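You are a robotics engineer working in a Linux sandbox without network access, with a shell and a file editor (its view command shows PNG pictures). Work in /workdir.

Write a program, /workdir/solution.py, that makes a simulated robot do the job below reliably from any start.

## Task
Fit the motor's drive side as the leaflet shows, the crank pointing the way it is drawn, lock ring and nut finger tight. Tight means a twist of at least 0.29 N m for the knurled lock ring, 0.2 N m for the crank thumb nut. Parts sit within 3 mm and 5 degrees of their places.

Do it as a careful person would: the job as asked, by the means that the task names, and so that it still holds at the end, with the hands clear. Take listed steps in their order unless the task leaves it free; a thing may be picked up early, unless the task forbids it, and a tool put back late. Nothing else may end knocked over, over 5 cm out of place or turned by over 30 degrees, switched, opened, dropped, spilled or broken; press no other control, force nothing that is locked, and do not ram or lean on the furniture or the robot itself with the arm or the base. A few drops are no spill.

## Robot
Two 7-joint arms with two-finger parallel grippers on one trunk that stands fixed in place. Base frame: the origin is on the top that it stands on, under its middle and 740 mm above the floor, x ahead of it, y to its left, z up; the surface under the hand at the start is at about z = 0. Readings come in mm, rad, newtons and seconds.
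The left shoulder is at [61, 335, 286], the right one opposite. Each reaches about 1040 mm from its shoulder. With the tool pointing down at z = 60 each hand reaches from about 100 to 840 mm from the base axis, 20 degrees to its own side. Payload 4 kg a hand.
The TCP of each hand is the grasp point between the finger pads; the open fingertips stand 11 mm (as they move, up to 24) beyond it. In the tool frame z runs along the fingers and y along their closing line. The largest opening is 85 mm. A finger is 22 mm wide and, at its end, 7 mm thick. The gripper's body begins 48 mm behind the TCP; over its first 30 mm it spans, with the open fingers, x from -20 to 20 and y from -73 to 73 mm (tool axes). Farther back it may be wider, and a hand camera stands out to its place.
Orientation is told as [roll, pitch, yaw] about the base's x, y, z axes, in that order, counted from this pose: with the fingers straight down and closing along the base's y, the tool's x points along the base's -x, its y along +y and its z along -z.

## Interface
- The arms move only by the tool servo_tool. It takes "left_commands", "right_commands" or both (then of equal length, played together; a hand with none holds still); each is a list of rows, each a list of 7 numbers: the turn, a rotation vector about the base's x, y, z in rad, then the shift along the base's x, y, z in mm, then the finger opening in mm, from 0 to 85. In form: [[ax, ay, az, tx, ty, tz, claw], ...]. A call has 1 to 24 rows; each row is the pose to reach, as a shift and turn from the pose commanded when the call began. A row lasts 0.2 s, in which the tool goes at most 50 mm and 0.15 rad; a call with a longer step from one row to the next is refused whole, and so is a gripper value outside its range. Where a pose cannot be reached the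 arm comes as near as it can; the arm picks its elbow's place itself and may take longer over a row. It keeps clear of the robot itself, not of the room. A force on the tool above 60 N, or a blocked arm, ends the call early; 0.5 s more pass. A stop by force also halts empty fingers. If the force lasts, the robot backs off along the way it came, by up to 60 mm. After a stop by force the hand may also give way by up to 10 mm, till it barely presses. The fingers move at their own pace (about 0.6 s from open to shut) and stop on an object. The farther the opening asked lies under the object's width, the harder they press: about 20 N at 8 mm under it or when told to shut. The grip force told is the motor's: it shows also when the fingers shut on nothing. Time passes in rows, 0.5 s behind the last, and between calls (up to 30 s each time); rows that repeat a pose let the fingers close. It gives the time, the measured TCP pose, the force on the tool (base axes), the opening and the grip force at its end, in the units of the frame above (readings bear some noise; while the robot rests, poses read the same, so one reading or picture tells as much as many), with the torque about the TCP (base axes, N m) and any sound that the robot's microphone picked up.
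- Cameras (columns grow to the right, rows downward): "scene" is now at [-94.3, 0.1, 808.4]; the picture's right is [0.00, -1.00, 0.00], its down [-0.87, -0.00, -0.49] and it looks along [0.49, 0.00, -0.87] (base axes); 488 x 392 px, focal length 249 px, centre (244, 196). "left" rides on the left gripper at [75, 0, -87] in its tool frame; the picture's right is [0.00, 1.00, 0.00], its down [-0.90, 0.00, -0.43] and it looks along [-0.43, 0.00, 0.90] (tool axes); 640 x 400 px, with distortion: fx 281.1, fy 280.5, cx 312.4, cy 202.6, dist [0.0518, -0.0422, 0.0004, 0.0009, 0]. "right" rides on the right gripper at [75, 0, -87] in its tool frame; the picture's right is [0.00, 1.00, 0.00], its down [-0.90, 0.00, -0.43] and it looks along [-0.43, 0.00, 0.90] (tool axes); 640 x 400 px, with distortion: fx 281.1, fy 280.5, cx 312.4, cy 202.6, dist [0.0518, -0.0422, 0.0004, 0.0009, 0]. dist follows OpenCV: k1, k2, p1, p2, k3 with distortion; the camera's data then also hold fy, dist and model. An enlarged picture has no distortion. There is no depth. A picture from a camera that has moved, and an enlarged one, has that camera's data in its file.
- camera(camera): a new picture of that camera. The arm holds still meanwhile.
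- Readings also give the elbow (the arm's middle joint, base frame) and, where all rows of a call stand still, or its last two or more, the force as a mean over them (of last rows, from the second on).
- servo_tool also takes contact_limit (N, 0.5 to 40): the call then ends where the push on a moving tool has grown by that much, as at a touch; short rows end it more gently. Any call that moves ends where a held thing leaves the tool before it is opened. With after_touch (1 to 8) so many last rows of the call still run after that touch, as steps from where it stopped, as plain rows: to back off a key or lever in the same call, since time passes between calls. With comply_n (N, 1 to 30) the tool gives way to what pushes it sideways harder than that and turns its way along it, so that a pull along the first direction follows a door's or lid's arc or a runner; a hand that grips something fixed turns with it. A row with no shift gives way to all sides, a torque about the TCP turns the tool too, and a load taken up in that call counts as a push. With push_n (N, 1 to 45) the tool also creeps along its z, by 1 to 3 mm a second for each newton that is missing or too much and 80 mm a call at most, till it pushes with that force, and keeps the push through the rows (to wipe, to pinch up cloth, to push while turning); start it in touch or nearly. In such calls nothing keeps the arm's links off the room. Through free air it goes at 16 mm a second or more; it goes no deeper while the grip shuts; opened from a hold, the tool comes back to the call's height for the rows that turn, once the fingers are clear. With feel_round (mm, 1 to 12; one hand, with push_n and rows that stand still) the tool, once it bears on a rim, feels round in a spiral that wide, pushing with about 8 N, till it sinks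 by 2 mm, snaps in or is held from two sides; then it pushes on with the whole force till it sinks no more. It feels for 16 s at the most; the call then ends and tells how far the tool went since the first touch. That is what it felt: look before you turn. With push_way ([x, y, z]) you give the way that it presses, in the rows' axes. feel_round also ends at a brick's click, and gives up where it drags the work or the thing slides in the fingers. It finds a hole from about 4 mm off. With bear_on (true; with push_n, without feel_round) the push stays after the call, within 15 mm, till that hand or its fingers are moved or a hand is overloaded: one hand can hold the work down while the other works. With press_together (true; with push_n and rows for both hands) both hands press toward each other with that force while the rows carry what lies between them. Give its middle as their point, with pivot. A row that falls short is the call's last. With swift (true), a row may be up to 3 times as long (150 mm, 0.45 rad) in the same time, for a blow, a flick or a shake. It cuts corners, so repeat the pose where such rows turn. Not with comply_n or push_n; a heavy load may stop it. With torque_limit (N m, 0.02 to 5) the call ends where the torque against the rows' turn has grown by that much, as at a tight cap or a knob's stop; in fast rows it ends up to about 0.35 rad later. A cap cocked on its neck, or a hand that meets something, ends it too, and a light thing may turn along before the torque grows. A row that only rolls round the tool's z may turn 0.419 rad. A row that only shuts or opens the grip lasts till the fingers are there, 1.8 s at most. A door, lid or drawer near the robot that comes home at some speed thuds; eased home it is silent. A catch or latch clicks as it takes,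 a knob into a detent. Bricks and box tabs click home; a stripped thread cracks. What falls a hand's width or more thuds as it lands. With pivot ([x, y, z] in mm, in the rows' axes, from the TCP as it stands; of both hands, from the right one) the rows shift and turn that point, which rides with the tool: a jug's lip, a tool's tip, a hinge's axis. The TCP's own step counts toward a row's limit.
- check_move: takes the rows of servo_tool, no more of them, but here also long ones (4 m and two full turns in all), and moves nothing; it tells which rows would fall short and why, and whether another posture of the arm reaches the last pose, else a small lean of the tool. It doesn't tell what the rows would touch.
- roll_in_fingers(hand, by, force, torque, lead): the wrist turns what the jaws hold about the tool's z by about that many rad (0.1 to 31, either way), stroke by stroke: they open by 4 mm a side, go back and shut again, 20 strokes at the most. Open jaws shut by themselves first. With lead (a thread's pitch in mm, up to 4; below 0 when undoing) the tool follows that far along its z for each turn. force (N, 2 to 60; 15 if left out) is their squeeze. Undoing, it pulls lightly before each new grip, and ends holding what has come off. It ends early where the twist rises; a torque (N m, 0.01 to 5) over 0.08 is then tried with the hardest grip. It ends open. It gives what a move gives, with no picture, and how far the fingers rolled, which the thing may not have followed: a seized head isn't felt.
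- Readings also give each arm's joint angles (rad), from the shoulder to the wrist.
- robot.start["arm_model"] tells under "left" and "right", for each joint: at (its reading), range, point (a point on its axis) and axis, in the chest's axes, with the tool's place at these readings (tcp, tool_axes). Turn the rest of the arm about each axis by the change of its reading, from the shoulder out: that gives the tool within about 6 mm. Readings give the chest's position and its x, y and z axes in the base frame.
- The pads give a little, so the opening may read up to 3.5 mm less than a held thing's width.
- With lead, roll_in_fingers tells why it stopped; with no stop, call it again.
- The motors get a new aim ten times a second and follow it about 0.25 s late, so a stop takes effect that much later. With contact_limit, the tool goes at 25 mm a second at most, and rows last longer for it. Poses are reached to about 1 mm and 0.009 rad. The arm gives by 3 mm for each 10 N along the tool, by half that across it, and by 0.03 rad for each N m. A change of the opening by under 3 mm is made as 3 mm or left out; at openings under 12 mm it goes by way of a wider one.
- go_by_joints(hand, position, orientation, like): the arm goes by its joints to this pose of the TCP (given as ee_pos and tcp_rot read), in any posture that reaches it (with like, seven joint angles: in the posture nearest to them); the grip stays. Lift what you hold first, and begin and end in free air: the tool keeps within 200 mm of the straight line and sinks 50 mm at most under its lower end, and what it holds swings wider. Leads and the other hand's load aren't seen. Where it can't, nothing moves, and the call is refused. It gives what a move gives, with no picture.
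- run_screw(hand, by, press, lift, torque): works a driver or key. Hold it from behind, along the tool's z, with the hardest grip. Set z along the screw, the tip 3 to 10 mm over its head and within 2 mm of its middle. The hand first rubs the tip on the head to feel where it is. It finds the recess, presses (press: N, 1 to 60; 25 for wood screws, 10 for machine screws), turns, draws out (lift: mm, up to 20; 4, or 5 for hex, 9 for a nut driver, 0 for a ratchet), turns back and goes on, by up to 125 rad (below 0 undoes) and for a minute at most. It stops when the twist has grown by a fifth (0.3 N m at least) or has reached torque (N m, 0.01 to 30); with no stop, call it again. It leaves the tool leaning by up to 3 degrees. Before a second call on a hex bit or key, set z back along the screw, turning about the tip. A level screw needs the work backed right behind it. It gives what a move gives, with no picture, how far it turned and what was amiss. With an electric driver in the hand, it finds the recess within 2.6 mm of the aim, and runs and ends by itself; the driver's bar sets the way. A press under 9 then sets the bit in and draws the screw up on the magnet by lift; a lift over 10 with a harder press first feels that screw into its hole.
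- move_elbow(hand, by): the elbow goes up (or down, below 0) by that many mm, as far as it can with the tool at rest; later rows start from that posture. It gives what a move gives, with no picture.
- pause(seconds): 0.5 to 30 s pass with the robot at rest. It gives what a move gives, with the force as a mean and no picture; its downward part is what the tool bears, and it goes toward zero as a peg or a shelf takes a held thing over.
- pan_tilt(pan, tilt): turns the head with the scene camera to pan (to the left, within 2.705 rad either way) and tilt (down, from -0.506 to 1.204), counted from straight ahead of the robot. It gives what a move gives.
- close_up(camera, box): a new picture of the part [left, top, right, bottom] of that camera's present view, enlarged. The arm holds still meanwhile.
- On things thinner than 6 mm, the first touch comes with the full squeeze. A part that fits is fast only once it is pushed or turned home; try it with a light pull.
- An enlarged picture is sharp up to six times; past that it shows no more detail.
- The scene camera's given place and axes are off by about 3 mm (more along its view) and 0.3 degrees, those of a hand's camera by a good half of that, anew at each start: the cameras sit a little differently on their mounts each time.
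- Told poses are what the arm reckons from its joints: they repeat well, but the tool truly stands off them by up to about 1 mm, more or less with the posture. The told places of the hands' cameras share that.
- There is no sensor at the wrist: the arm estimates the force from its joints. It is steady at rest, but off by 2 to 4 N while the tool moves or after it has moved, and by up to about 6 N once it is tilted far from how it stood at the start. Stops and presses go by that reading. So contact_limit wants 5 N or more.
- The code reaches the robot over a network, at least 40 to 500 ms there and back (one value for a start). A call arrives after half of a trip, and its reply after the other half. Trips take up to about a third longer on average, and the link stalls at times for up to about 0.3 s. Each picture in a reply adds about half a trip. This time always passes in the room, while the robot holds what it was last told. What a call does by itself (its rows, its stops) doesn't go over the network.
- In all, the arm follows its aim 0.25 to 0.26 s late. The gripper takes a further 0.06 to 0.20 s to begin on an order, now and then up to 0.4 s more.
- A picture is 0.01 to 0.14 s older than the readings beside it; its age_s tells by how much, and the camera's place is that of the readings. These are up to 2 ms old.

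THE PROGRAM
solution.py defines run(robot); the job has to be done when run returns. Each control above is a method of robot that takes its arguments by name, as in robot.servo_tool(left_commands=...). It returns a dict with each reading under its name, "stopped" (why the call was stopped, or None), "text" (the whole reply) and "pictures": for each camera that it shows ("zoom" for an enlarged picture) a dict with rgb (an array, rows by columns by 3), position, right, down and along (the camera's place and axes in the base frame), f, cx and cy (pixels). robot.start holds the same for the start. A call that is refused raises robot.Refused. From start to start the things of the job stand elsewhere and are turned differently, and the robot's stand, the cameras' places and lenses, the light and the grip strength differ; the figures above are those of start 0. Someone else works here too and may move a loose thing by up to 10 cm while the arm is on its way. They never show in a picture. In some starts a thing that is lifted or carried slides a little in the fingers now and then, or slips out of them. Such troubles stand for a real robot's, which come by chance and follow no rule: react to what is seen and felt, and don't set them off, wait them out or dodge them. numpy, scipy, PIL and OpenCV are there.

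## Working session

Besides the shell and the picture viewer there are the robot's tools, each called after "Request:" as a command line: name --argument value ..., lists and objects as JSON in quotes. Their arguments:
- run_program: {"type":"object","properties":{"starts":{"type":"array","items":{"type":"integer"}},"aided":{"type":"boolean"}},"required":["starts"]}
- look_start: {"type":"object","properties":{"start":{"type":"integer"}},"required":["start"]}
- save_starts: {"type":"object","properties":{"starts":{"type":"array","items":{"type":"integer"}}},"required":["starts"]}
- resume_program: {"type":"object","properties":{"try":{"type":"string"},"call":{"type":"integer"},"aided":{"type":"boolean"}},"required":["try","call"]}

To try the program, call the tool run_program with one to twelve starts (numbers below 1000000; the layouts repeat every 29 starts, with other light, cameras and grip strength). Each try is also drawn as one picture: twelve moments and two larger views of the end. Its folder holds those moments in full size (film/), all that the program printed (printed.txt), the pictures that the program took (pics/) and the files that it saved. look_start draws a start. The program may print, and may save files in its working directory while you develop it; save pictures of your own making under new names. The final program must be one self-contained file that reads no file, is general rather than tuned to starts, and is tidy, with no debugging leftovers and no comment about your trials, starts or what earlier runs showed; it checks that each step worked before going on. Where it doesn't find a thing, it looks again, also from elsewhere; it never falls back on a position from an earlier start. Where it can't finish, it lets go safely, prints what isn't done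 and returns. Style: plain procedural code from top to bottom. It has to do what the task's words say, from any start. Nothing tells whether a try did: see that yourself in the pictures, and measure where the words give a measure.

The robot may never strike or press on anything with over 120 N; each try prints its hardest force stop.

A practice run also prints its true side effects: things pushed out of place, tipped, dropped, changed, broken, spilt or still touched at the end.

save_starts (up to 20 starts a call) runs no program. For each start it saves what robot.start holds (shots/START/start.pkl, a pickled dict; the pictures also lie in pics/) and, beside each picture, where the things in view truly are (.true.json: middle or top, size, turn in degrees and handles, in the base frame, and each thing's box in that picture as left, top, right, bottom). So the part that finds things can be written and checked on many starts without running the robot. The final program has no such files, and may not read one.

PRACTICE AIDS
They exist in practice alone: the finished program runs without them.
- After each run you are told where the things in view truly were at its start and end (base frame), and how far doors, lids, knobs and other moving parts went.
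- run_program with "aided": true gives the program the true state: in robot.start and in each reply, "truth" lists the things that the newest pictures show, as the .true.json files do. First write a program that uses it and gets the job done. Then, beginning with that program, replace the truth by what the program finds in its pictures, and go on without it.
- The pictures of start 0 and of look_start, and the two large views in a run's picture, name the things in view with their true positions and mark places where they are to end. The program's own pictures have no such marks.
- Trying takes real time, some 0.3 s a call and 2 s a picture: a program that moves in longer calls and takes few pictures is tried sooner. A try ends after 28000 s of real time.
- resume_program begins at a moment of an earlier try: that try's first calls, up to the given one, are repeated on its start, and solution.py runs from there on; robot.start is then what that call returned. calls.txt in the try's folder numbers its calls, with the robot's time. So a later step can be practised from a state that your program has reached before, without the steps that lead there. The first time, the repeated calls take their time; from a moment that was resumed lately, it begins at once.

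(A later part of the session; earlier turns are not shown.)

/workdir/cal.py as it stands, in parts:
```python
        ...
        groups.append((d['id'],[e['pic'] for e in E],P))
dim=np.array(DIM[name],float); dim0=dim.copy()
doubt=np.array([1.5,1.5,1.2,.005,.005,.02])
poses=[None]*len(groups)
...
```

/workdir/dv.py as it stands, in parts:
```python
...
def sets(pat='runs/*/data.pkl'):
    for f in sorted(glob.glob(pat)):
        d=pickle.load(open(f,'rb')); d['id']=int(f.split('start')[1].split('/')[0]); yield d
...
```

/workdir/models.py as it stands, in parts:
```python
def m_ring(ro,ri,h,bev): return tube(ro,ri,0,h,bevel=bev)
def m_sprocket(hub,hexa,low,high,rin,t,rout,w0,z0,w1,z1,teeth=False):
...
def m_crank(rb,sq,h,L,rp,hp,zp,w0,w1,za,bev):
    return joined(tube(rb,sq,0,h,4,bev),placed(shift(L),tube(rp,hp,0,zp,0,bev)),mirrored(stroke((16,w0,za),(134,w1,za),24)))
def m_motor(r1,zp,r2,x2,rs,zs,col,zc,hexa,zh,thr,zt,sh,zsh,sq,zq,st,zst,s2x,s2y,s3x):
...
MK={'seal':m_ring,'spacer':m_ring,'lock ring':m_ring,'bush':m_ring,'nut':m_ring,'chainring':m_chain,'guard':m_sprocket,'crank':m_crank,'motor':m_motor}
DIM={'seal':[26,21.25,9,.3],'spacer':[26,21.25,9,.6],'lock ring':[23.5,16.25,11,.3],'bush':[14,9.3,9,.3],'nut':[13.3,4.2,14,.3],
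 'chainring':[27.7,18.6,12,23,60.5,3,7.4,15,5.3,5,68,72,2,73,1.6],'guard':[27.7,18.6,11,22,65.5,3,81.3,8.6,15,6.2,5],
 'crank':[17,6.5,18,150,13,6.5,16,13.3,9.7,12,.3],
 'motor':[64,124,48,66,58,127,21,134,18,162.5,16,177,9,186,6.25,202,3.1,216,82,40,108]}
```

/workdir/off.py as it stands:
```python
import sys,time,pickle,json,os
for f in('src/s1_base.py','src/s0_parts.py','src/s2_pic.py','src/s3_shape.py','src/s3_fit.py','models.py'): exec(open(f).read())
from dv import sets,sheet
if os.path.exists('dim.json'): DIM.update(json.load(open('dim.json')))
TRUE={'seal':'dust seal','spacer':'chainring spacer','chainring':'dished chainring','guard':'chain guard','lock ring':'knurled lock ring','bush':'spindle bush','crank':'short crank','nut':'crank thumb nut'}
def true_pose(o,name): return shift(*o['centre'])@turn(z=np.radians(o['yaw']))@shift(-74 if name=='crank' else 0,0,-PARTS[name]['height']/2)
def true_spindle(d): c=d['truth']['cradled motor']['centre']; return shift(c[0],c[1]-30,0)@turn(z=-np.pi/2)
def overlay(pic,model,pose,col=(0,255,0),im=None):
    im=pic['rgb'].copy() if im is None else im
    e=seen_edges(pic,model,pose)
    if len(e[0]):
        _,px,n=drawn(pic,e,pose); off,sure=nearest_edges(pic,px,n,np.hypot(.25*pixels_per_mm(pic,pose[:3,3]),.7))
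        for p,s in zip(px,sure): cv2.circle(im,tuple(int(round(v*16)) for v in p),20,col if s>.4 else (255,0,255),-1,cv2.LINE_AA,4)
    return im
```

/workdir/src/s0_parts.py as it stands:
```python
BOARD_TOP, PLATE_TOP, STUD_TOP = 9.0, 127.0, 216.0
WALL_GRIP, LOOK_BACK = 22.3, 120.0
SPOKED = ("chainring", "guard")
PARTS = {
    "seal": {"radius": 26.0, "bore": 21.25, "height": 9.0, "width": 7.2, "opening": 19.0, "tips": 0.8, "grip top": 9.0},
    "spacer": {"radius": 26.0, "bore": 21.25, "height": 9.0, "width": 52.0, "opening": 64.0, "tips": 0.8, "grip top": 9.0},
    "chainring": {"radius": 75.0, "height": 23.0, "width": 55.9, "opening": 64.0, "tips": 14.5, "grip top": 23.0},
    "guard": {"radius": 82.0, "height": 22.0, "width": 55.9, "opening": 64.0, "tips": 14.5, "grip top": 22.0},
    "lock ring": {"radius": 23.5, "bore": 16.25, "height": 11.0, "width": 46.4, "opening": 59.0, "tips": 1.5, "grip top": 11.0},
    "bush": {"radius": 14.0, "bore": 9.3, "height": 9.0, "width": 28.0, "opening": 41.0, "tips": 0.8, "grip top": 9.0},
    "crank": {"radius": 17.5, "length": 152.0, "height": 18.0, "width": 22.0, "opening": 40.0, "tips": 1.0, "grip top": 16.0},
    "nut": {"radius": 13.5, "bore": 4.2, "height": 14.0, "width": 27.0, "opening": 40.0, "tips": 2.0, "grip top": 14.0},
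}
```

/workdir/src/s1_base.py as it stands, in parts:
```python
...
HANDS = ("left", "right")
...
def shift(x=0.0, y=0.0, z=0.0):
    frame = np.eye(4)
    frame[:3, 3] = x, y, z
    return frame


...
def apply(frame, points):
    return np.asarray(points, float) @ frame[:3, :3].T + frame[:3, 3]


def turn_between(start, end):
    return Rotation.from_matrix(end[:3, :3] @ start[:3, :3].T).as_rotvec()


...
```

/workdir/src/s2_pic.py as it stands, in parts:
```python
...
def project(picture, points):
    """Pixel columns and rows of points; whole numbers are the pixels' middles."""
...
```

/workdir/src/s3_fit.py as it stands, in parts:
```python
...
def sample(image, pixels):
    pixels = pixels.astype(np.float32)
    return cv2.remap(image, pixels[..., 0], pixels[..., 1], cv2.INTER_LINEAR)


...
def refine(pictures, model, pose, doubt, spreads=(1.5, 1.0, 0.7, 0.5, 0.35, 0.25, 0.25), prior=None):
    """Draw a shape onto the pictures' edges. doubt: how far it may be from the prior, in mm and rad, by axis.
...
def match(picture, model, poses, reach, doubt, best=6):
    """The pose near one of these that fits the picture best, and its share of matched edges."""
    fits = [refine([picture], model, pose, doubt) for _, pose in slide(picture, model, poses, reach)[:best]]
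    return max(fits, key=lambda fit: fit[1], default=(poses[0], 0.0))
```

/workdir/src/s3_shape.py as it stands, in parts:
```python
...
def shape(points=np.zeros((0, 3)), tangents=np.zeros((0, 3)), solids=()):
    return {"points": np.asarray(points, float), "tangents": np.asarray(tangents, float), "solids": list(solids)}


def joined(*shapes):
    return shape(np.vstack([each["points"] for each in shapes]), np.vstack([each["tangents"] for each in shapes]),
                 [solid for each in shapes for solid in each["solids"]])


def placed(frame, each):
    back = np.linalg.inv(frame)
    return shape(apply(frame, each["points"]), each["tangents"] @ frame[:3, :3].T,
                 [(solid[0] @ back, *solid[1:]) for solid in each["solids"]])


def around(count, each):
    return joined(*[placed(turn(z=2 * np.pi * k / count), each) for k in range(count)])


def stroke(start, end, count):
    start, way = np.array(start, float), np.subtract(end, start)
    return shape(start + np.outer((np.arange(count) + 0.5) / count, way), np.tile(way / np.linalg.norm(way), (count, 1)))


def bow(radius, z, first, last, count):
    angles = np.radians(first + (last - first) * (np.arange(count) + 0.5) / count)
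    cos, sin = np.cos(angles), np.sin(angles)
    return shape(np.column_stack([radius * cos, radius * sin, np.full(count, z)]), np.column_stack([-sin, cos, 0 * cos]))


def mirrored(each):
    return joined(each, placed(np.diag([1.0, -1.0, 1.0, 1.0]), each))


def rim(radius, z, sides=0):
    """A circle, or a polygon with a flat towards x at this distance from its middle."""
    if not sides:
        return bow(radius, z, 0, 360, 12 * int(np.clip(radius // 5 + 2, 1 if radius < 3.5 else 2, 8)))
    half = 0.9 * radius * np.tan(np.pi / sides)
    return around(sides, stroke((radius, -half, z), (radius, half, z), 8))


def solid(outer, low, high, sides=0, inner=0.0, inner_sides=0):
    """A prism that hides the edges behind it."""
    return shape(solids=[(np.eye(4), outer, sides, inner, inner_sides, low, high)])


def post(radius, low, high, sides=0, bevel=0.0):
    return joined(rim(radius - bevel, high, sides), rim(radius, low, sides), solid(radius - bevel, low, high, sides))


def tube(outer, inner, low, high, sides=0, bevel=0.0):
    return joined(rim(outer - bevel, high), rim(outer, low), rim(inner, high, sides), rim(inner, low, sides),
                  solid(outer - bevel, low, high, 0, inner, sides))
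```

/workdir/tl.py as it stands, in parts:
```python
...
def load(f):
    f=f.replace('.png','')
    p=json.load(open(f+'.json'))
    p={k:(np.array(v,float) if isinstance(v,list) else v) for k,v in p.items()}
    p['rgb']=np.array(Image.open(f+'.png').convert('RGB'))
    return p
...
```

View /workdir/pics/a.png

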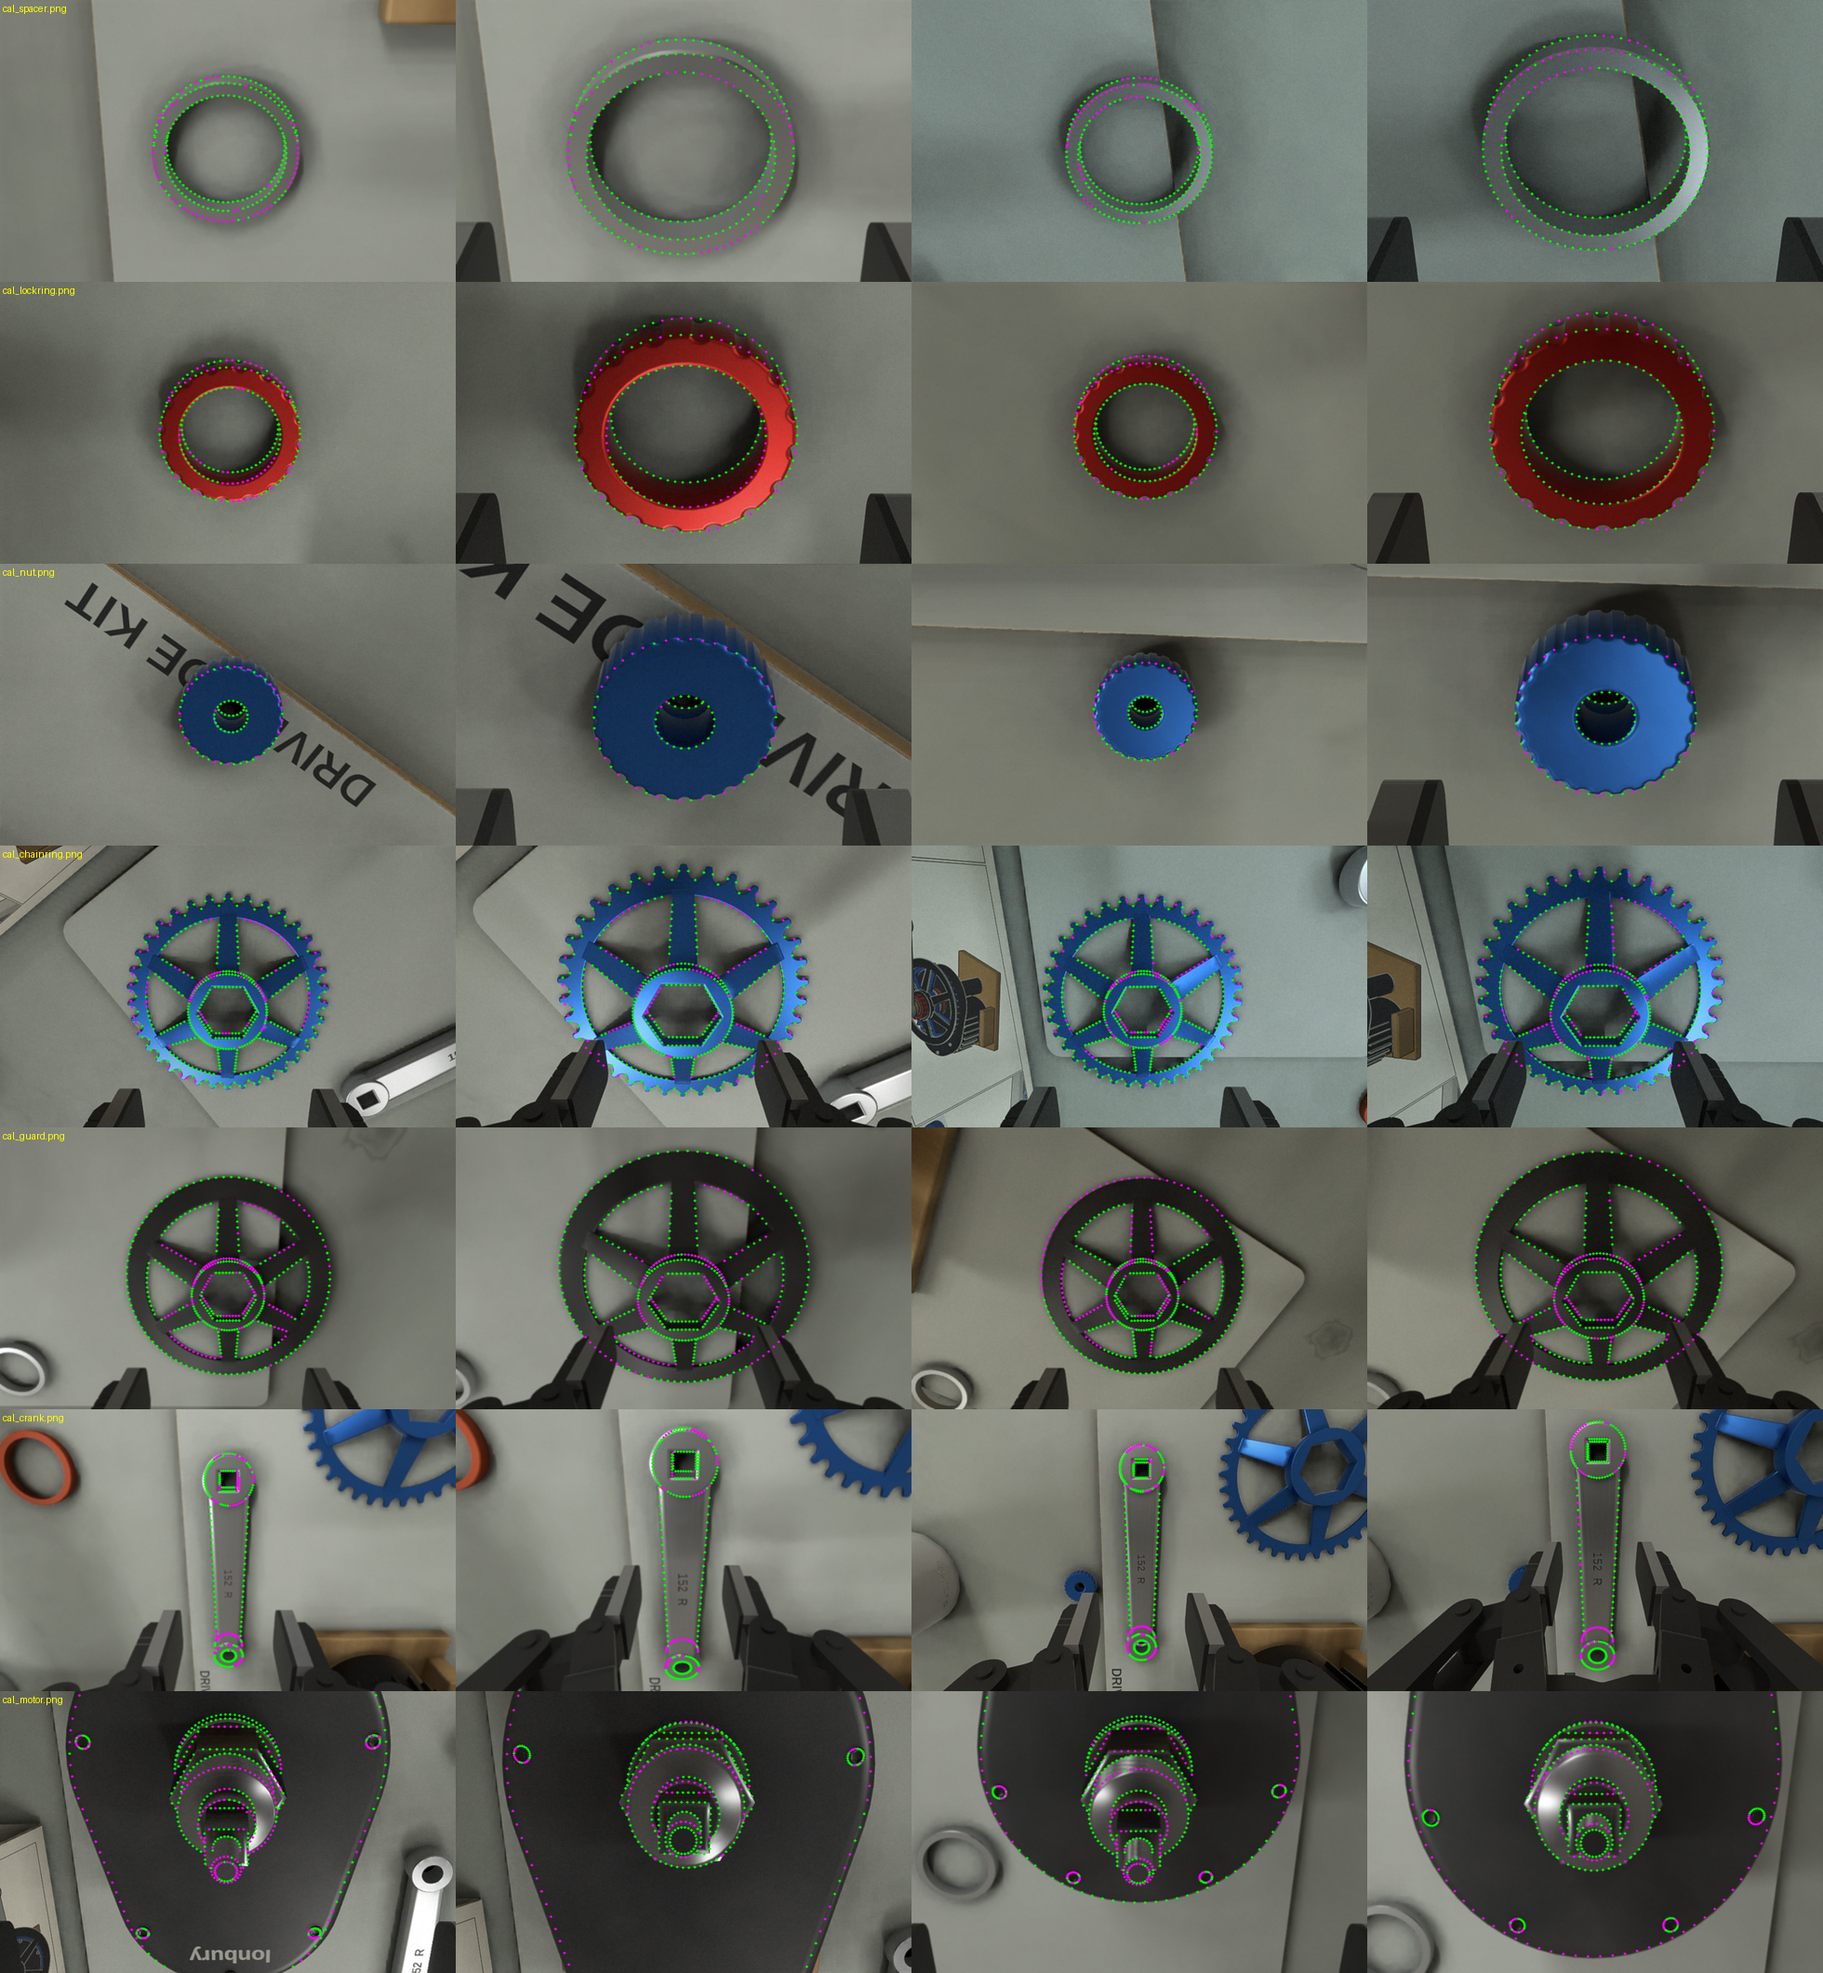

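```bash
cd /workdir && python3 - <<'EOF'
import json,re
J=json.load(open('dim.json'))
J['nut']=[13.5,4.47,13.9,0.1]; J['lock ring']=[23.25,16.7,10.7,0.05]
m=J['motor']; m[0:4]=[66,122,50,65]; json.dump(J,open('dim.json','w'))
s=open('src/s3_shape.py').read()
s=s.replace("solid(outer - bevel, low, high, 0, inner, sides))","solid(outer - max(bevel, 0), low, high, 0, inner, sides))")
open('src/s3_shape.py','w').write(s)
EOF
for n in nut "lock ring" motor; do python3 cal.py "$n" | tail -3; done
cat > he.py <<'EOF'
exec(open('off.py').read())
rows=[]
for d in sets():
    for name in list(PARTS)+['motor']:
        M=MK[name](*DIM[name])
        for h in HANDS:
            E=[e for e in d['data'] if e['cam']==h and (e['tag']=='spindle' if name=='motor' else e.get('name')==name)]
            if len(E)!=2: continue
            if name=='motor': P=true_spindle(d)
            else:
                t=d['truth'][TRUE[name]]; t0=E[0].get('truth',d['truth'])[TRUE[name]]
                if t['tilt']>0 or np.abs(np.subtract(t['centre'],t0['centre'])).max()>1: continue
                P=true_pose(t,name); P[2,3]=9*round(P[2,3]/9)
            doubt=np.array([5,5,5,.05,.05,.05])
            out=[]
            for e in E:
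                Q,s=match(e['pic'],M,[P],7,doubt)
                Q,s=refine([e['pic']],M,Q,doubt,prior=P)
                out.append((e['tool'][:3,:3].T@(Q[:3,3]-P[:3,3]),np.degrees(e['tool'][:3,:3].T@turn_between(P,Q)),s))
            if min(o[2] for o in out)>.25: rows.append((d['id'],h,name,out))
pickle.dump(rows,open('he.pkl','wb'))
for r in sorted(rows,key=lambda r:r[:2])[:40]: print(r[0],r[1],'%-10s'%r[2],*[f"{o[0].round(1)} {o[1].round(1)} {o[2]:.2f} |" for o in r[3]])
res={}
for i,h,n,out in rows:
    oth=[o[3][1][0] for o in rows if o[:2]==(i,h) and o[2]!=n]
    if len(oth)>=2: res.setdefault(n,[]).append(np.concatenate([out[1][0]-np.median(oth,0),out[1][0]-out[0][0],out[1][1][:2]]))
for n,v in res.items(): print('%-10s'%n,len(v),np.median(v,0).round(2),np.std(v,0).round(2))
EOF
python3 he.py
```

```text
3 11 score [0.52 0.54 0.58 0.62] [13.45, 4.47, 13.52, -0.58]
sd [0.02, 0.01, 0.07, 0.02]
err mean [-0.88 -0.31 -1.15 -0.09 -0.02 -0.01] sd [1.16 1.   1.66 0.14 0.15 0.01]
3 11 score [0.49 0.55 0.58 0.63] [23.1, 16.8, 10.87, -0.19]
sd [0.02, 0.01, 0.06, 0.02]
err mean [-0.01 -0.46  0.17  0.06 -0.01  0.01] sd [1.19 1.2  2.13 0.17 0.16 0.02]
3 28 score [0.32 0.51 0.54 0.65] [66.05, 123.9, 51.39, 62.34, 58.38, 128.87, 20.96, 133.68, 17.77, 163.2, 16.32, 177.25, 8.98, 187.33, 6.22, 202.64, 2.95, 216.2, 80.5, 39.94, 106.59]
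sd [0.04, 0.16, 0.08, 0.19, 0.03, 0.12, 0.01, 0.12, 0.01, 0.11, 0.01, 0.11, 0.01, 0.12, 0.01, 0.12, 0.01, 0.12, 0.07, 0.05, 0.48]
err mean [-0.08  0.62 -0.35 -0.05  0.02  0.09] sd [1.28 1.95 1.81 0.18 0.14 0.33]
0 left chainring  [-0.3 -1.2  0.3] [0.  0.  0.3] 0.63 | [-0.3 -1.3  0.5] [ 0.  -0.2  0.2] 0.64 |
0 left lock ring  [-0.3 -0.6  0.4] [ 0.6 -0.4 -0.1] 0.56 | [-0.1 -1.   0.1] [-0.3 -0.3 -0.1] 0.63 |
0 left bush       [ 0.5 -1.6  0.1] [-0.1 -1.9  0. ] 0.73 | [ 0.1 -1.8  0.6] [-0.1 -2.1 -0. ] 0.67 |
0 left nut        [ 1.  -0.4  0.3] [0.3 0.8 0. ] 0.58 | [ 0.7 -0.4  0.7] [ 0. -0.  0.] 0.58 |
0 left motor      [-0.3 -0.4  0.3] [-0.1 -0.2  0. ] 0.54 | [-0.4 -0.7  0.4] [-0.1 -0.1 -0.3] 0.63 |
0 right seal       [-0.  -0.4 -1. ] [0.4 0.1 0.1] 0.85 | [ 0.2 -0.4 -1.2] [-0.   0.5  0. ] 0.75 |
0 right spacer     [-0.4 -1.  -1.5] [0.4 0.5 0. ] 0.65 | [-0.3 -1.  -1.4] [0.2 0.4 0. ] 0.67 |
0 right guard      [-1.  -0.6  0.2] [ 0.1 -0.2 -0.4] 0.59 | [-0.9 -0.7 -0. ] [-0.2 -0.3 -0.3] 0.60 |
0 right crank      [-0.3 -0.5 -1. ] [3.  0.2 0.5] 0.59 | [-0.6 -0.1 -0.1] [ 1.3 -0.1  0.4] 0.61 |
0 right motor      [-0.4 -1.  -0.3] [ 0.  -0.  -0.3] 0.57 | [-0.4 -1.  -0.3] [ 0.  -0.  -0.4] 0.62 |
3 left seal       [-2.9  0.4  0.3] [-0.6 -0.3  0. ] 0.84 | [-2.7  0.6  0.1] [ 0.1 -0.2  0. ] 0.75 |
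3 left spacer     [-2.9  1.6  0.1] [-0.4  0.2 -0. ] 0.70 | [-3.   1.5  0.7] [-0.   0.1 -0. ] 0.78 |
3 left chainring  [-3.6  1.1  0.8] [ 0.6 -0.2 -0.1] 0.64 | [-3.3  1.   0.7] [ 0.  -0.3 -0.2] 0.63 |
3 left bush       [-3.5  2.4  1.3] [-0.5 -0.7 -0.1] 0.79 | [-2.7  2.4  0. ] [-0.1 -1.3 -0. ] 0.83 |
3 right guard      [0.1 1.3 0.6] [ 0.3 -0.1 -0.4] 0.64 | [0.1 1.5 0.6] [ 0.  -0.3 -0.2] 0.60 |
3 right lock ring  [0.  1.2 1. ] [-0.  -0.8 -0. ] 0.64 | [-0.5  1.3  1.5] [ 0.2 -1.  -0. ] 0.71 |
3 right crank      [0.8 0.9 0.9] [ 1.2 -0.5  0.3] 0.60 | [0.5 1.1 0.7] [ 2.1 -0.1  0.5] 0.63 |
3 right nut        [ 0.8  1.8 -0.4] [-1.1  0.5  0. ] 0.65 | [0.6 1.5 0.3] [-0.1 -0.   0. ] 0.59 |
3 right motor      [1.9 0.4 0.5] [ 0.1  0.  -0.4] 0.63 | [1.9 0.4 0.2] [ 0.1  0.1 -0.6] 0.64 |
13 left spacer     [-1.3 -0.8  1.7] [-1.3 -1.1 -0. ] 0.64 | [-1.4 -0.7  1.6] [-0.6 -0.2  0. ] 0.68 |
13 left chainring  [-0.6  0.7  0.8] [ 0.   0.3 -0.5] 0.63 | [-1.1  0.6  1.9] [-0.1  0.1 -0.4] 0.59 |
13 left motor      [-1.3 -0.1  2.1] [-0.2  0.1 -0.1] 0.53 | [-1.2  0.2  2.1] [-0.2  0.  -0.1] 0.62 |
13 right guard      [-0.8  1.   2.3] [-0.  -0.1 -0.9] 0.62 | [-0.3 -0.   1.9] [-0.2 -0.3 -0.9] 0.59 |
13 right motor      [-1.3  1.7  1.8] [-0.2 -0.2 -0.7] 0.56 | [-1.7  1.4  1.9] [-0.2 -0.3 -0.6] 0.62 |
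30 left chainring  [-1.9 -0.6  0.7] [-0.   0.1  0.2] 0.63 | [-1.7 -0.6  0.7] [-0.4 -0.2  0.1] 0.62 |
30 left lock ring  [-1.8  0.9  0.8] [ 0.7 -0.3 -0.1] 0.58 | [-1.6  0.8  1. ] [-0.2 -0.3 -0.1] 0.65 |
30 left crank      [-1.6  0.3  1.4] [ 2.  -0.1  0.7] 0.63 | [-1.6  0.3  2.3] [ 0.9 -0.3  0.7] 0.64 |
30 left motor      [-2.3  0.9  1.3] [-0.1 -0.   0.3] 0.59 | [-2.   0.8  1.5] [-0.1 -0.  -0.1] 0.67 |
30 right seal       [-2.   1.3  0.3] [-0.1  0.7  0. ] 0.81 | [-2.   1.   0.3] [-0.4  0.6 -0. ] 0.70 |
30 right spacer     [-2.7  1.1  1.7] [-0.6 -0.8 -0. ] 0.74 | [-2.3  1.2  1.3] [-0.  -0.1 -0. ] 0.82 |
30 right guard      [-2.9  1.   2.2] [-0.2 -0.1 -0.2] 0.54 | [-2.4  0.5  1.9] [-0.2 -0.2 -0.2] 0.55 |
30 right bush       [-2.2  0.8  1.7] [ 0.1 -2.1 -0.1] 0.61 | [-2.8  0.8  2.5] [-0.   0.3 -0. ] 0.69 |
30 right motor      [-1.2  0.5  1.4] [-0.  -0.1 -0.1] 0.54 | [-1.4  0.5  1.6] [ 0.  -0.1 -0.3] 0.59 |
31 left spacer     [-0.   1.7 -0.5] [-0.2  0.6  0. ] 0.67 | [-0.4  1.7 -0.2] [-0.2  0.4  0. ] 0.75 |
31 left chainring  [ 0.9  1.7 -0.2] [-0.3  0.1 -0.1] 0.63 | [0.4 2.1 0.1] [-0.4  0.1 -0.3] 0.62 |
31 left lock ring  [1.  0.9 0.4] [ 0.6 -1.1 -0. ] 0.60 | [0.5 1.  1.2] [-0.1 -1.4 -0. ] 0.64 |
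31 left bush       [ 0.8  1.4 -1.4] [-0.8 -1.9 -0.2] 0.80 | [ 0.8  1.1 -0.8] [-0.3 -1.  -0. ] 0.81 |
31 left nut        [ 0.8  1.  -0.1] [0.  1.2 0. ] 0.64 | [-0.3  0.9  1.5] [ 0.1  0.5 -0. ] 0.61 |
31 left motor      [0.4 1.7 0.3] [-0.1  0.1 -0. ] 0.56 | [0.6 1.4 0.3] [-0.1  0.1 -0.3] 0.66 |
31 right seal       [ 2.9 -0.5 -0.4] [-0.6 -0.   0. ] 0.84 | [ 2.8 -0.5 -0.5] [-0.3  0.5 -0. ] 0.75 |
seal       8 [ 0.18  0.37 -1.    0.21  0.07 -0.15 -0.08  0.51] [0.34 0.55 0.3  0.15 0.22 0.13 0.23 0.28]
spacer     11 [-0.26  0.29 -0.43  0.06  0.09 -0.2   0.03  0.03] [0.73 0.53 0.53 0.24 0.24 0.37 0.23 0.24]
chainring  14 [ 0.06 -0.23 -0.02  0.06 -0.07 -0.05 -0.01 -0.  ] [0.83 0.74 0.56 0.3  0.25 0.49 0.29 0.27]
guard      10 [-0.22 -0.16  0.23  0.15 -0.16 -0.13 -0.24 -0.25] [0.6  0.45 0.74 0.52 0.35 0.69 0.22 0.13]
lock ring  10 [ 0.1  -0.03 -0.2   0.08  0.17  0.07 -0.15 -0.25] [0.64 0.34 0.75 0.32 0.34 0.7  0.18 0.45]
bush       11 [-0.29 -0.21  0.18 -0.02 -0.11  0.54 -0.07  0.25] [0.63 0.61 0.62 0.46 0.21 1.18 0.41 1.03]
crank      8 [ 0.14  0.37  0.45 -0.3   0.14  0.32  1.22 -0.13] [1.1  0.74 1.77 0.7  0.18 1.89 1.49 0.62]
nut        11 [ 0.17  0.34  0.44 -0.32 -0.01  1.05  0.08  0.21] [0.87 0.51 0.84 0.39 0.27 0.81 0.28 0.3 ]
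motor      22 [ 0.07 -0.38  0.28  0.05 -0.11  0.    0.1  -0.03] [1.08 0.73 0.8  1.54 0.54 0.88 0.23 0.46]
```

```bash
cd /workdir && python3 - <<'EOF'
s=open('cal.py').read()
s=s.replace("dim=np.array(DIM[name],float)","""rows=pickle.load(open('he.pkl','rb')); G=[]
for i,pics,P in groups:
    e=[e for d in SETS if d['id']==i for e in d['data'] if e['pic'] is pics[1]][0]
    o=[r[3][1][0] for r in rows if r[:2]==(i,e['cam']) and r[2] in('chainring','guard','motor','spacer','lock ring') and r[2]!=name]
    if len(o)>=2:
        for p in pics: p['position']=p['position']-e['tool'][:3,:3]@np.mean(o,0)
        G.append((i,pics,P))
groups=G
dim=np.array(DIM[name],float)""").replace("for d in sets():","SETS=list(sets())\nfor d in SETS:").replace("doubt=np.array([1.5,1.5,1.2,.005,.005,.02])","doubt=np.array([.7,.7,.4,.004,.004,.02])")
open('cal2.py','w').write(s)
s=open('models.py').read()
s=s.replace("def m_ring(ro,ri,h,bev): return tube(ro,ri,0,h,bevel=bev)","def m_ring(ro,ri,h,bev,low): return tube(ro,ri,low,h,bevel=bev)")
s=s.replace("placed(shift(L),tube(rp,hp,0,zp,0,bev))","placed(shift(L),joined(rim(rp,zp),rim(hp,zp)))")
open('models.py','w').write(s)
import json
J=json.load(open('dim.json'))
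for n in('seal','spacer','lock ring','bush','nut'): J[n].append(0.)
J['seal'][2]+=.8; J['seal'][4]=.8; J['spacer'][2]+=.5; J['spacer'][4]=.5
json.dump(J,open('dim.json','w'))
EOF
for n in seal spacer "lock ring" bush nut chainring guard crank motor; do echo == $n; python3 cal2.py "$n" | tail -3 | grep -v ^sd; done; python3 he.py | tail -9
```

```text
== seal
3 8 score [0.69 0.73 0.76 0.79] [26.04, 21.33, 8.65, 0.4, 0.65]
err mean [ 0.   -0.06 -0.04 -0.07 -0.16 -0.01] sd [0.5  0.5  0.33 0.07 0.07 0.01]
== spacer
3 9 score [0.61 0.65 0.68 0.82] [26.03, 21.33, 8.69, 0.57, 0.68]
err mean [-0.15  0.21 -0.01  0.04  0.08  0.  ] sd [0.65 0.51 0.33 0.15 0.12 0.01]
== lock ring
3 10 score [0.5  0.55 0.58 0.63] [23.01, 16.86, 10.81, -0.3, -0.19]
err mean [-0.1  -0.33 -0.04  0.06  0.02  0.02] sd [0.42 0.57 0.43 0.08 0.1  0.01]
== bush
3 11 score [0.64 0.69 0.75 0.78] [13.97, 9.55, 8.88, 0.26, 0.48]
err mean [-0.43 -0.02  0.02  0.11 -0.08  0.  ] sd [0.65 0.53 0.49 0.13 0.21 0.01]
== nut
3 11 score [0.51 0.55 0.58 0.63] [13.24, 4.47, 12.67, -0.84, -0.88]
err mean [-0.3   0.09 -0.05 -0.06 -0.03 -0.01] sd [0.58 0.35 0.52 0.14 0.14 0.01]
== chainring
3 11 score [0.57 0.59 0.6  0.66] [27.21, 18.9, 13.04, 22.93, 61.48, 1.36, 7.61, 13.1, 5.81, 2.91, 68.99, 72.26, 2.57, 73.26, 2.17]
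err mean [ 0.08 -0.35 -0.    0.02  0.01 -0.18] sd [0.87 0.67 0.48 0.08 0.15 0.31]
== guard
3 5 score [0.52 0.6  0.61 0.62] [27.27, 19.05, 12.55, 21.23, 65.97, 0.5, 82.27, 8.37, 12.84, 6.33, 3.79]
err mean [-0.54  0.04 -0.07  0.    0.18  0.15] sd [0.33 0.62 0.35 0.07 0.05 0.16]
== crank
3 8 score [0.56 0.64 0.67 0.7 ] [16.43, 6.76, 19.25, 152.12, 12.77, 6.71, 15.82, 13.78, 10.4, 14.31, 0.07]
err mean [ 0.73  0.39 -0.02 -0.    0.25 -0.16] sd [0.43 0.7  0.17 0.15 0.08 0.44]
== motor
3 18 score [0.5  0.53 0.56 0.62] [66.03, 123.8, 51.6, 62.19, 58.29, 128.73, 20.96, 133.56, 17.77, 163.08, 16.35, 176.91, 8.94, 187.12, 6.22, 202.38, 2.95, 215.89, 80.36, 39.6, 105.79]
err mean [-0.09  0.48 -0.1   0.01  0.05  0.1 ] sd [0.55 0.81 0.3  0.13 0.13 0.27]
seal       9 [ 0.08  0.3   0.19  0.11  0.08 -0.12 -0.18  0.44] [0.5  0.53 0.45 0.18 0.27 0.19 0.35 0.23]
spacer     11 [-0.11  0.24  0.25  0.07  0.08 -0.18  0.03  0.04] [0.7  0.56 0.35 0.24 0.24 0.37 0.24 0.25]
chainring  14 [-0.2  -0.15 -0.08  0.06 -0.03 -0.15  0.02 -0.12] [0.95 0.66 0.34 0.29 0.22 0.4  0.33 0.11]
guard      10 [-0.2  -0.17 -0.28  0.17 -0.12 -0.2  -0.18 -0.29] [0.54 0.38 0.48 0.53 0.28 0.59 0.17 0.37]
lock ring  11 [ 0.01 -0.07  0.09  0.07  0.16 -0.17 -0.01 -0.27] [0.81 0.43 0.7  0.33 0.36 0.92 0.3  0.48]
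bush       11 [ 0.11 -0.22  0.56 -0.   -0.13  0.38 -0.1  -0.83] [0.58 0.54 0.82 0.39 0.22 1.05 0.45 0.96]
crank      8 [ 0.45  0.39 -0.49 -0.15 -0.01 -0.17  1.23  0.35] [1.21 0.66 1.47 0.59 0.24 1.46 1.64 1.13]
nut        11 [-0.21  0.46  0.18 -0.45 -0.05  0.65  1.1   0.12] [0.87 0.63 0.71 0.47 0.26 0.8  1.   0.24]
motor      22 [ 0.34 -0.44 -0.05  0.05 -0.03 -0.02  0.09 -0.01] [1.15 0.59 0.73 1.18 0.62 0.72 0.22 0.53]
```

```bash
cd /workdir && cat >> src/s3_shape.py <<'EOF'

def spoked(hub_low, hub_top, inner, spoke_root, spoke_end):
    spokes = around(6, joined(mirrored(stroke(spoke_root, spoke_end, 8)), bow(inner, 1.5, 9, 51, 12)))
    return joined(tube(27.35, 18.85, hub_low, hub_top, sides=6), spokes)


def motor_shape():
    plate = joined(bow(66.0, 123.8, -103, 103, 48), placed(shift(-62.2), bow(51.6, 123.8, 103, 257, 24)),
                   mirrored(stroke((-15.3, 64.2, 123.8), (-74.2, 50.2, 123.8), 12)))
    screws = [placed(shift(x, y), rim(2.75, 128.7)) for x, y in ((50.5, 29.1), (10.1, 57.4), (-80.4, 39.6))]
    return joined(plate, mirrored(joined(*screws)), post(20.95, 127, 133.6), post(17.77, 133.6, HEX_TOP, sides=6),
                  post(16.3, HEX_TOP, THREAD_TOP), post(8.95, THREAD_TOP, SHAFT_TOP),
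                  post(6.22, SHAFT_TOP, SQUARE_TOP, sides=4), post(4.0, SQUARE_TOP, STUD_TOP - 1), rim(2.95, STUD_TOP))


TOOTH = joined(mirrored(stroke((72.25, 2.55, 1.5), (73.25, 2.15, 1.5), 1)), bow(68.9, 1.5, 4.9, 5.1, 1))
SHAPES = {
    "motor": motor_shape(),
    "seal": tube(26.03, 21.33, 0.65, 8.65, bevel=0.4),
    "spacer": tube(26.03, 21.33, 0.65, 8.7, bevel=0.57),
    "chainring": joined(spoked(13.1, 22.9, 61.4, (31, 7.6, 13.2), (58.4, 5.8, 3.0)), around(36, TOOTH),
                        solid(68, 0, 1.5, inner=61.5)),
    "guard": joined(spoked(12.3, 21.7, 65.9, (31, 8.35, 13.4), (62.9, 6.35, 4.3)), rim(82.1, 1.3),
                    solid(82, 0, 1.3, inner=66)),
    "lock ring": tube(23.2, 16.7, 0.1, 10.75),
    "bush": tube(13.97, 9.55, 0.5, 8.9, bevel=0.26),
    "crank": joined(tube(16.7, 6.68, 0, 18.2, sides=4), placed(shift(152), joined(rim(12.8, 15.8), rim(6.7, 15.8))),
                    mirrored(stroke((16, 13.8, 13.8), (134, 10.4, 13.8), 24))),
    "nut": tube(13.55, 4.47, 0, 13.6),
}

EOF
sed -i 's/^BOARD_TOP, PLATE_TOP, STUD_TOP = .*/BOARD_TOP, PLATE_TOP, HEX_TOP, THREAD_TOP, SHAFT_TOP, SQUARE_TOP, STUD_TOP = 9.0, 127.0, 163.0, 177.0, 187.0, 202.4, 216.0/' src/s0_parts.py
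cat > col.py <<'EOF'
exec(open('off.py').read())
out={}
for d in sets():
    for e in d['data']:
        if e['tag'] not in('survey','far','park'): continue
        p=e['pic']; im=cv2.GaussianBlur(p['rgb'].astype(np.float32),(0,0),1)+4; L=np.log(im)
        ch=np.dstack([L[...,0]-L[...,1],L[...,2]-L[...,1],L[...,1]]); ch-=np.median(ch.reshape(-1,3),0)
        T=e.get('truth',d['truth'])
        for n in PARTS:
            if e['tag']=='far' and e['name']!=n: continue
            t=T.get(TRUE[n])
            if not t or t['tilt']>10: continue
            P=true_pose(t,n)
            if e['tag']=='park': continue
            Q,s=match(p,SHAPES[n],[P],12,np.array([8,8,2,.01,.01,.05]))
            if s<.3: continue
            r={'chainring':65,'guard':74,'crank':12}.get(n) or (PARTS[n]['radius']+PARTS[n]['bore'])/2
            px=project(p,apply(Q,rim(r,2 if n in SPOKED else PARTS[n]['height'])['points']))
            if px.min()<0 or (px>np.array(p['rgb'].shape[1::-1])-1).any(): continue
            v=sample(ch,px[None])[0]; out.setdefault((n,e['tag']),[]).append([*np.median(v,0),s])
for k,v in sorted(out.items()): print('%-24s'%str(k),len(v),*[np.percentile(np.array(v)[:,i],[0,50,100]).round(2) for i in range(4)])
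EOF
python3 col.py
```

```text
('bush', 'far')          11 [0.23 0.29 0.3 ] [-1.2  -1.06 -0.85] [-0.42 -0.24  0.26] [0.59 0.76 0.8 ]
('bush', 'survey')       11 [0.26 0.27 0.28] [-0.92 -0.85 -0.72] [-0.44 -0.4  -0.36] [0.57 0.67 0.75]
('chainring', 'far')     15 [-0.79 -0.72 -0.68] [0.6  0.62 0.63] [-0.96 -0.74 -0.42] [0.59 0.64 0.7 ]
('chainring', 'survey')  15 [-0.76 -0.7  -0.66] [0.59 0.61 0.63] [-0.88 -0.79 -0.6 ] [0.64 0.71 0.75]
('crank', 'far')         13 [0.01 0.02 0.02] [0.04 0.04 0.06] [-0.26 -0.18  0.08] [0.43 0.6  0.7 ]
('crank', 'survey')      15 [0.02 0.03 0.03] [0.01 0.03 0.04] [-0.28 -0.11 -0.06] [0.33 0.55 0.67]
('guard', 'far')         13 [0.02 0.03 0.03] [0.01 0.03 0.03] [-1.09 -1.02 -0.93] [0.53 0.63 0.67]
('guard', 'survey')      12 [0.03 0.04 0.04] [-0.    0.02  0.02] [-1.32 -1.25 -1.19] [0.64 0.72 0.77]
('lock ring', 'far')     12 [1.4  1.44 1.57] [-0.17 -0.07 -0.05] [-1.89 -1.4  -1.12] [0.53 0.59 0.65]
('lock ring', 'survey')  12 [1.38 1.48 1.58] [-0.18 -0.14 -0.1 ] [-1.83 -1.7  -1.54] [0.45 0.59 0.69]
('nut', 'far')           11 [-0.8  -0.71 -0.69] [0.61 0.64 0.65] [-1.07 -0.41 -0.34] [0.45 0.53 0.58]
('nut', 'survey')        12 [-0.82 -0.77 -0.72] [0.6  0.62 0.65] [-0.86 -0.8  -0.72] [0.48 0.53 0.63]
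('seal', 'far')          9 [0.73 0.77 0.79] [-0.42 -0.35 -0.33] [-0.72 -0.62 -0.45] [0.77 0.83 0.85]
('seal', 'survey')       10 [0.55 0.69 0.74] [-0.33 -0.29 -0.22] [-0.63 -0.45 -0.34] [0.4  0.8  0.83]
('spacer', 'far')        13 [0.01 0.02 0.03] [0.01 0.03 0.06] [-0.41 -0.22  0.36] [0.5  0.7  0.87]
('spacer', 'survey')     14 [0.02 0.02 0.03] [0.   0.02 0.03] [-0.34 -0.2  -0.08] [0.33 0.47 0.63]
```

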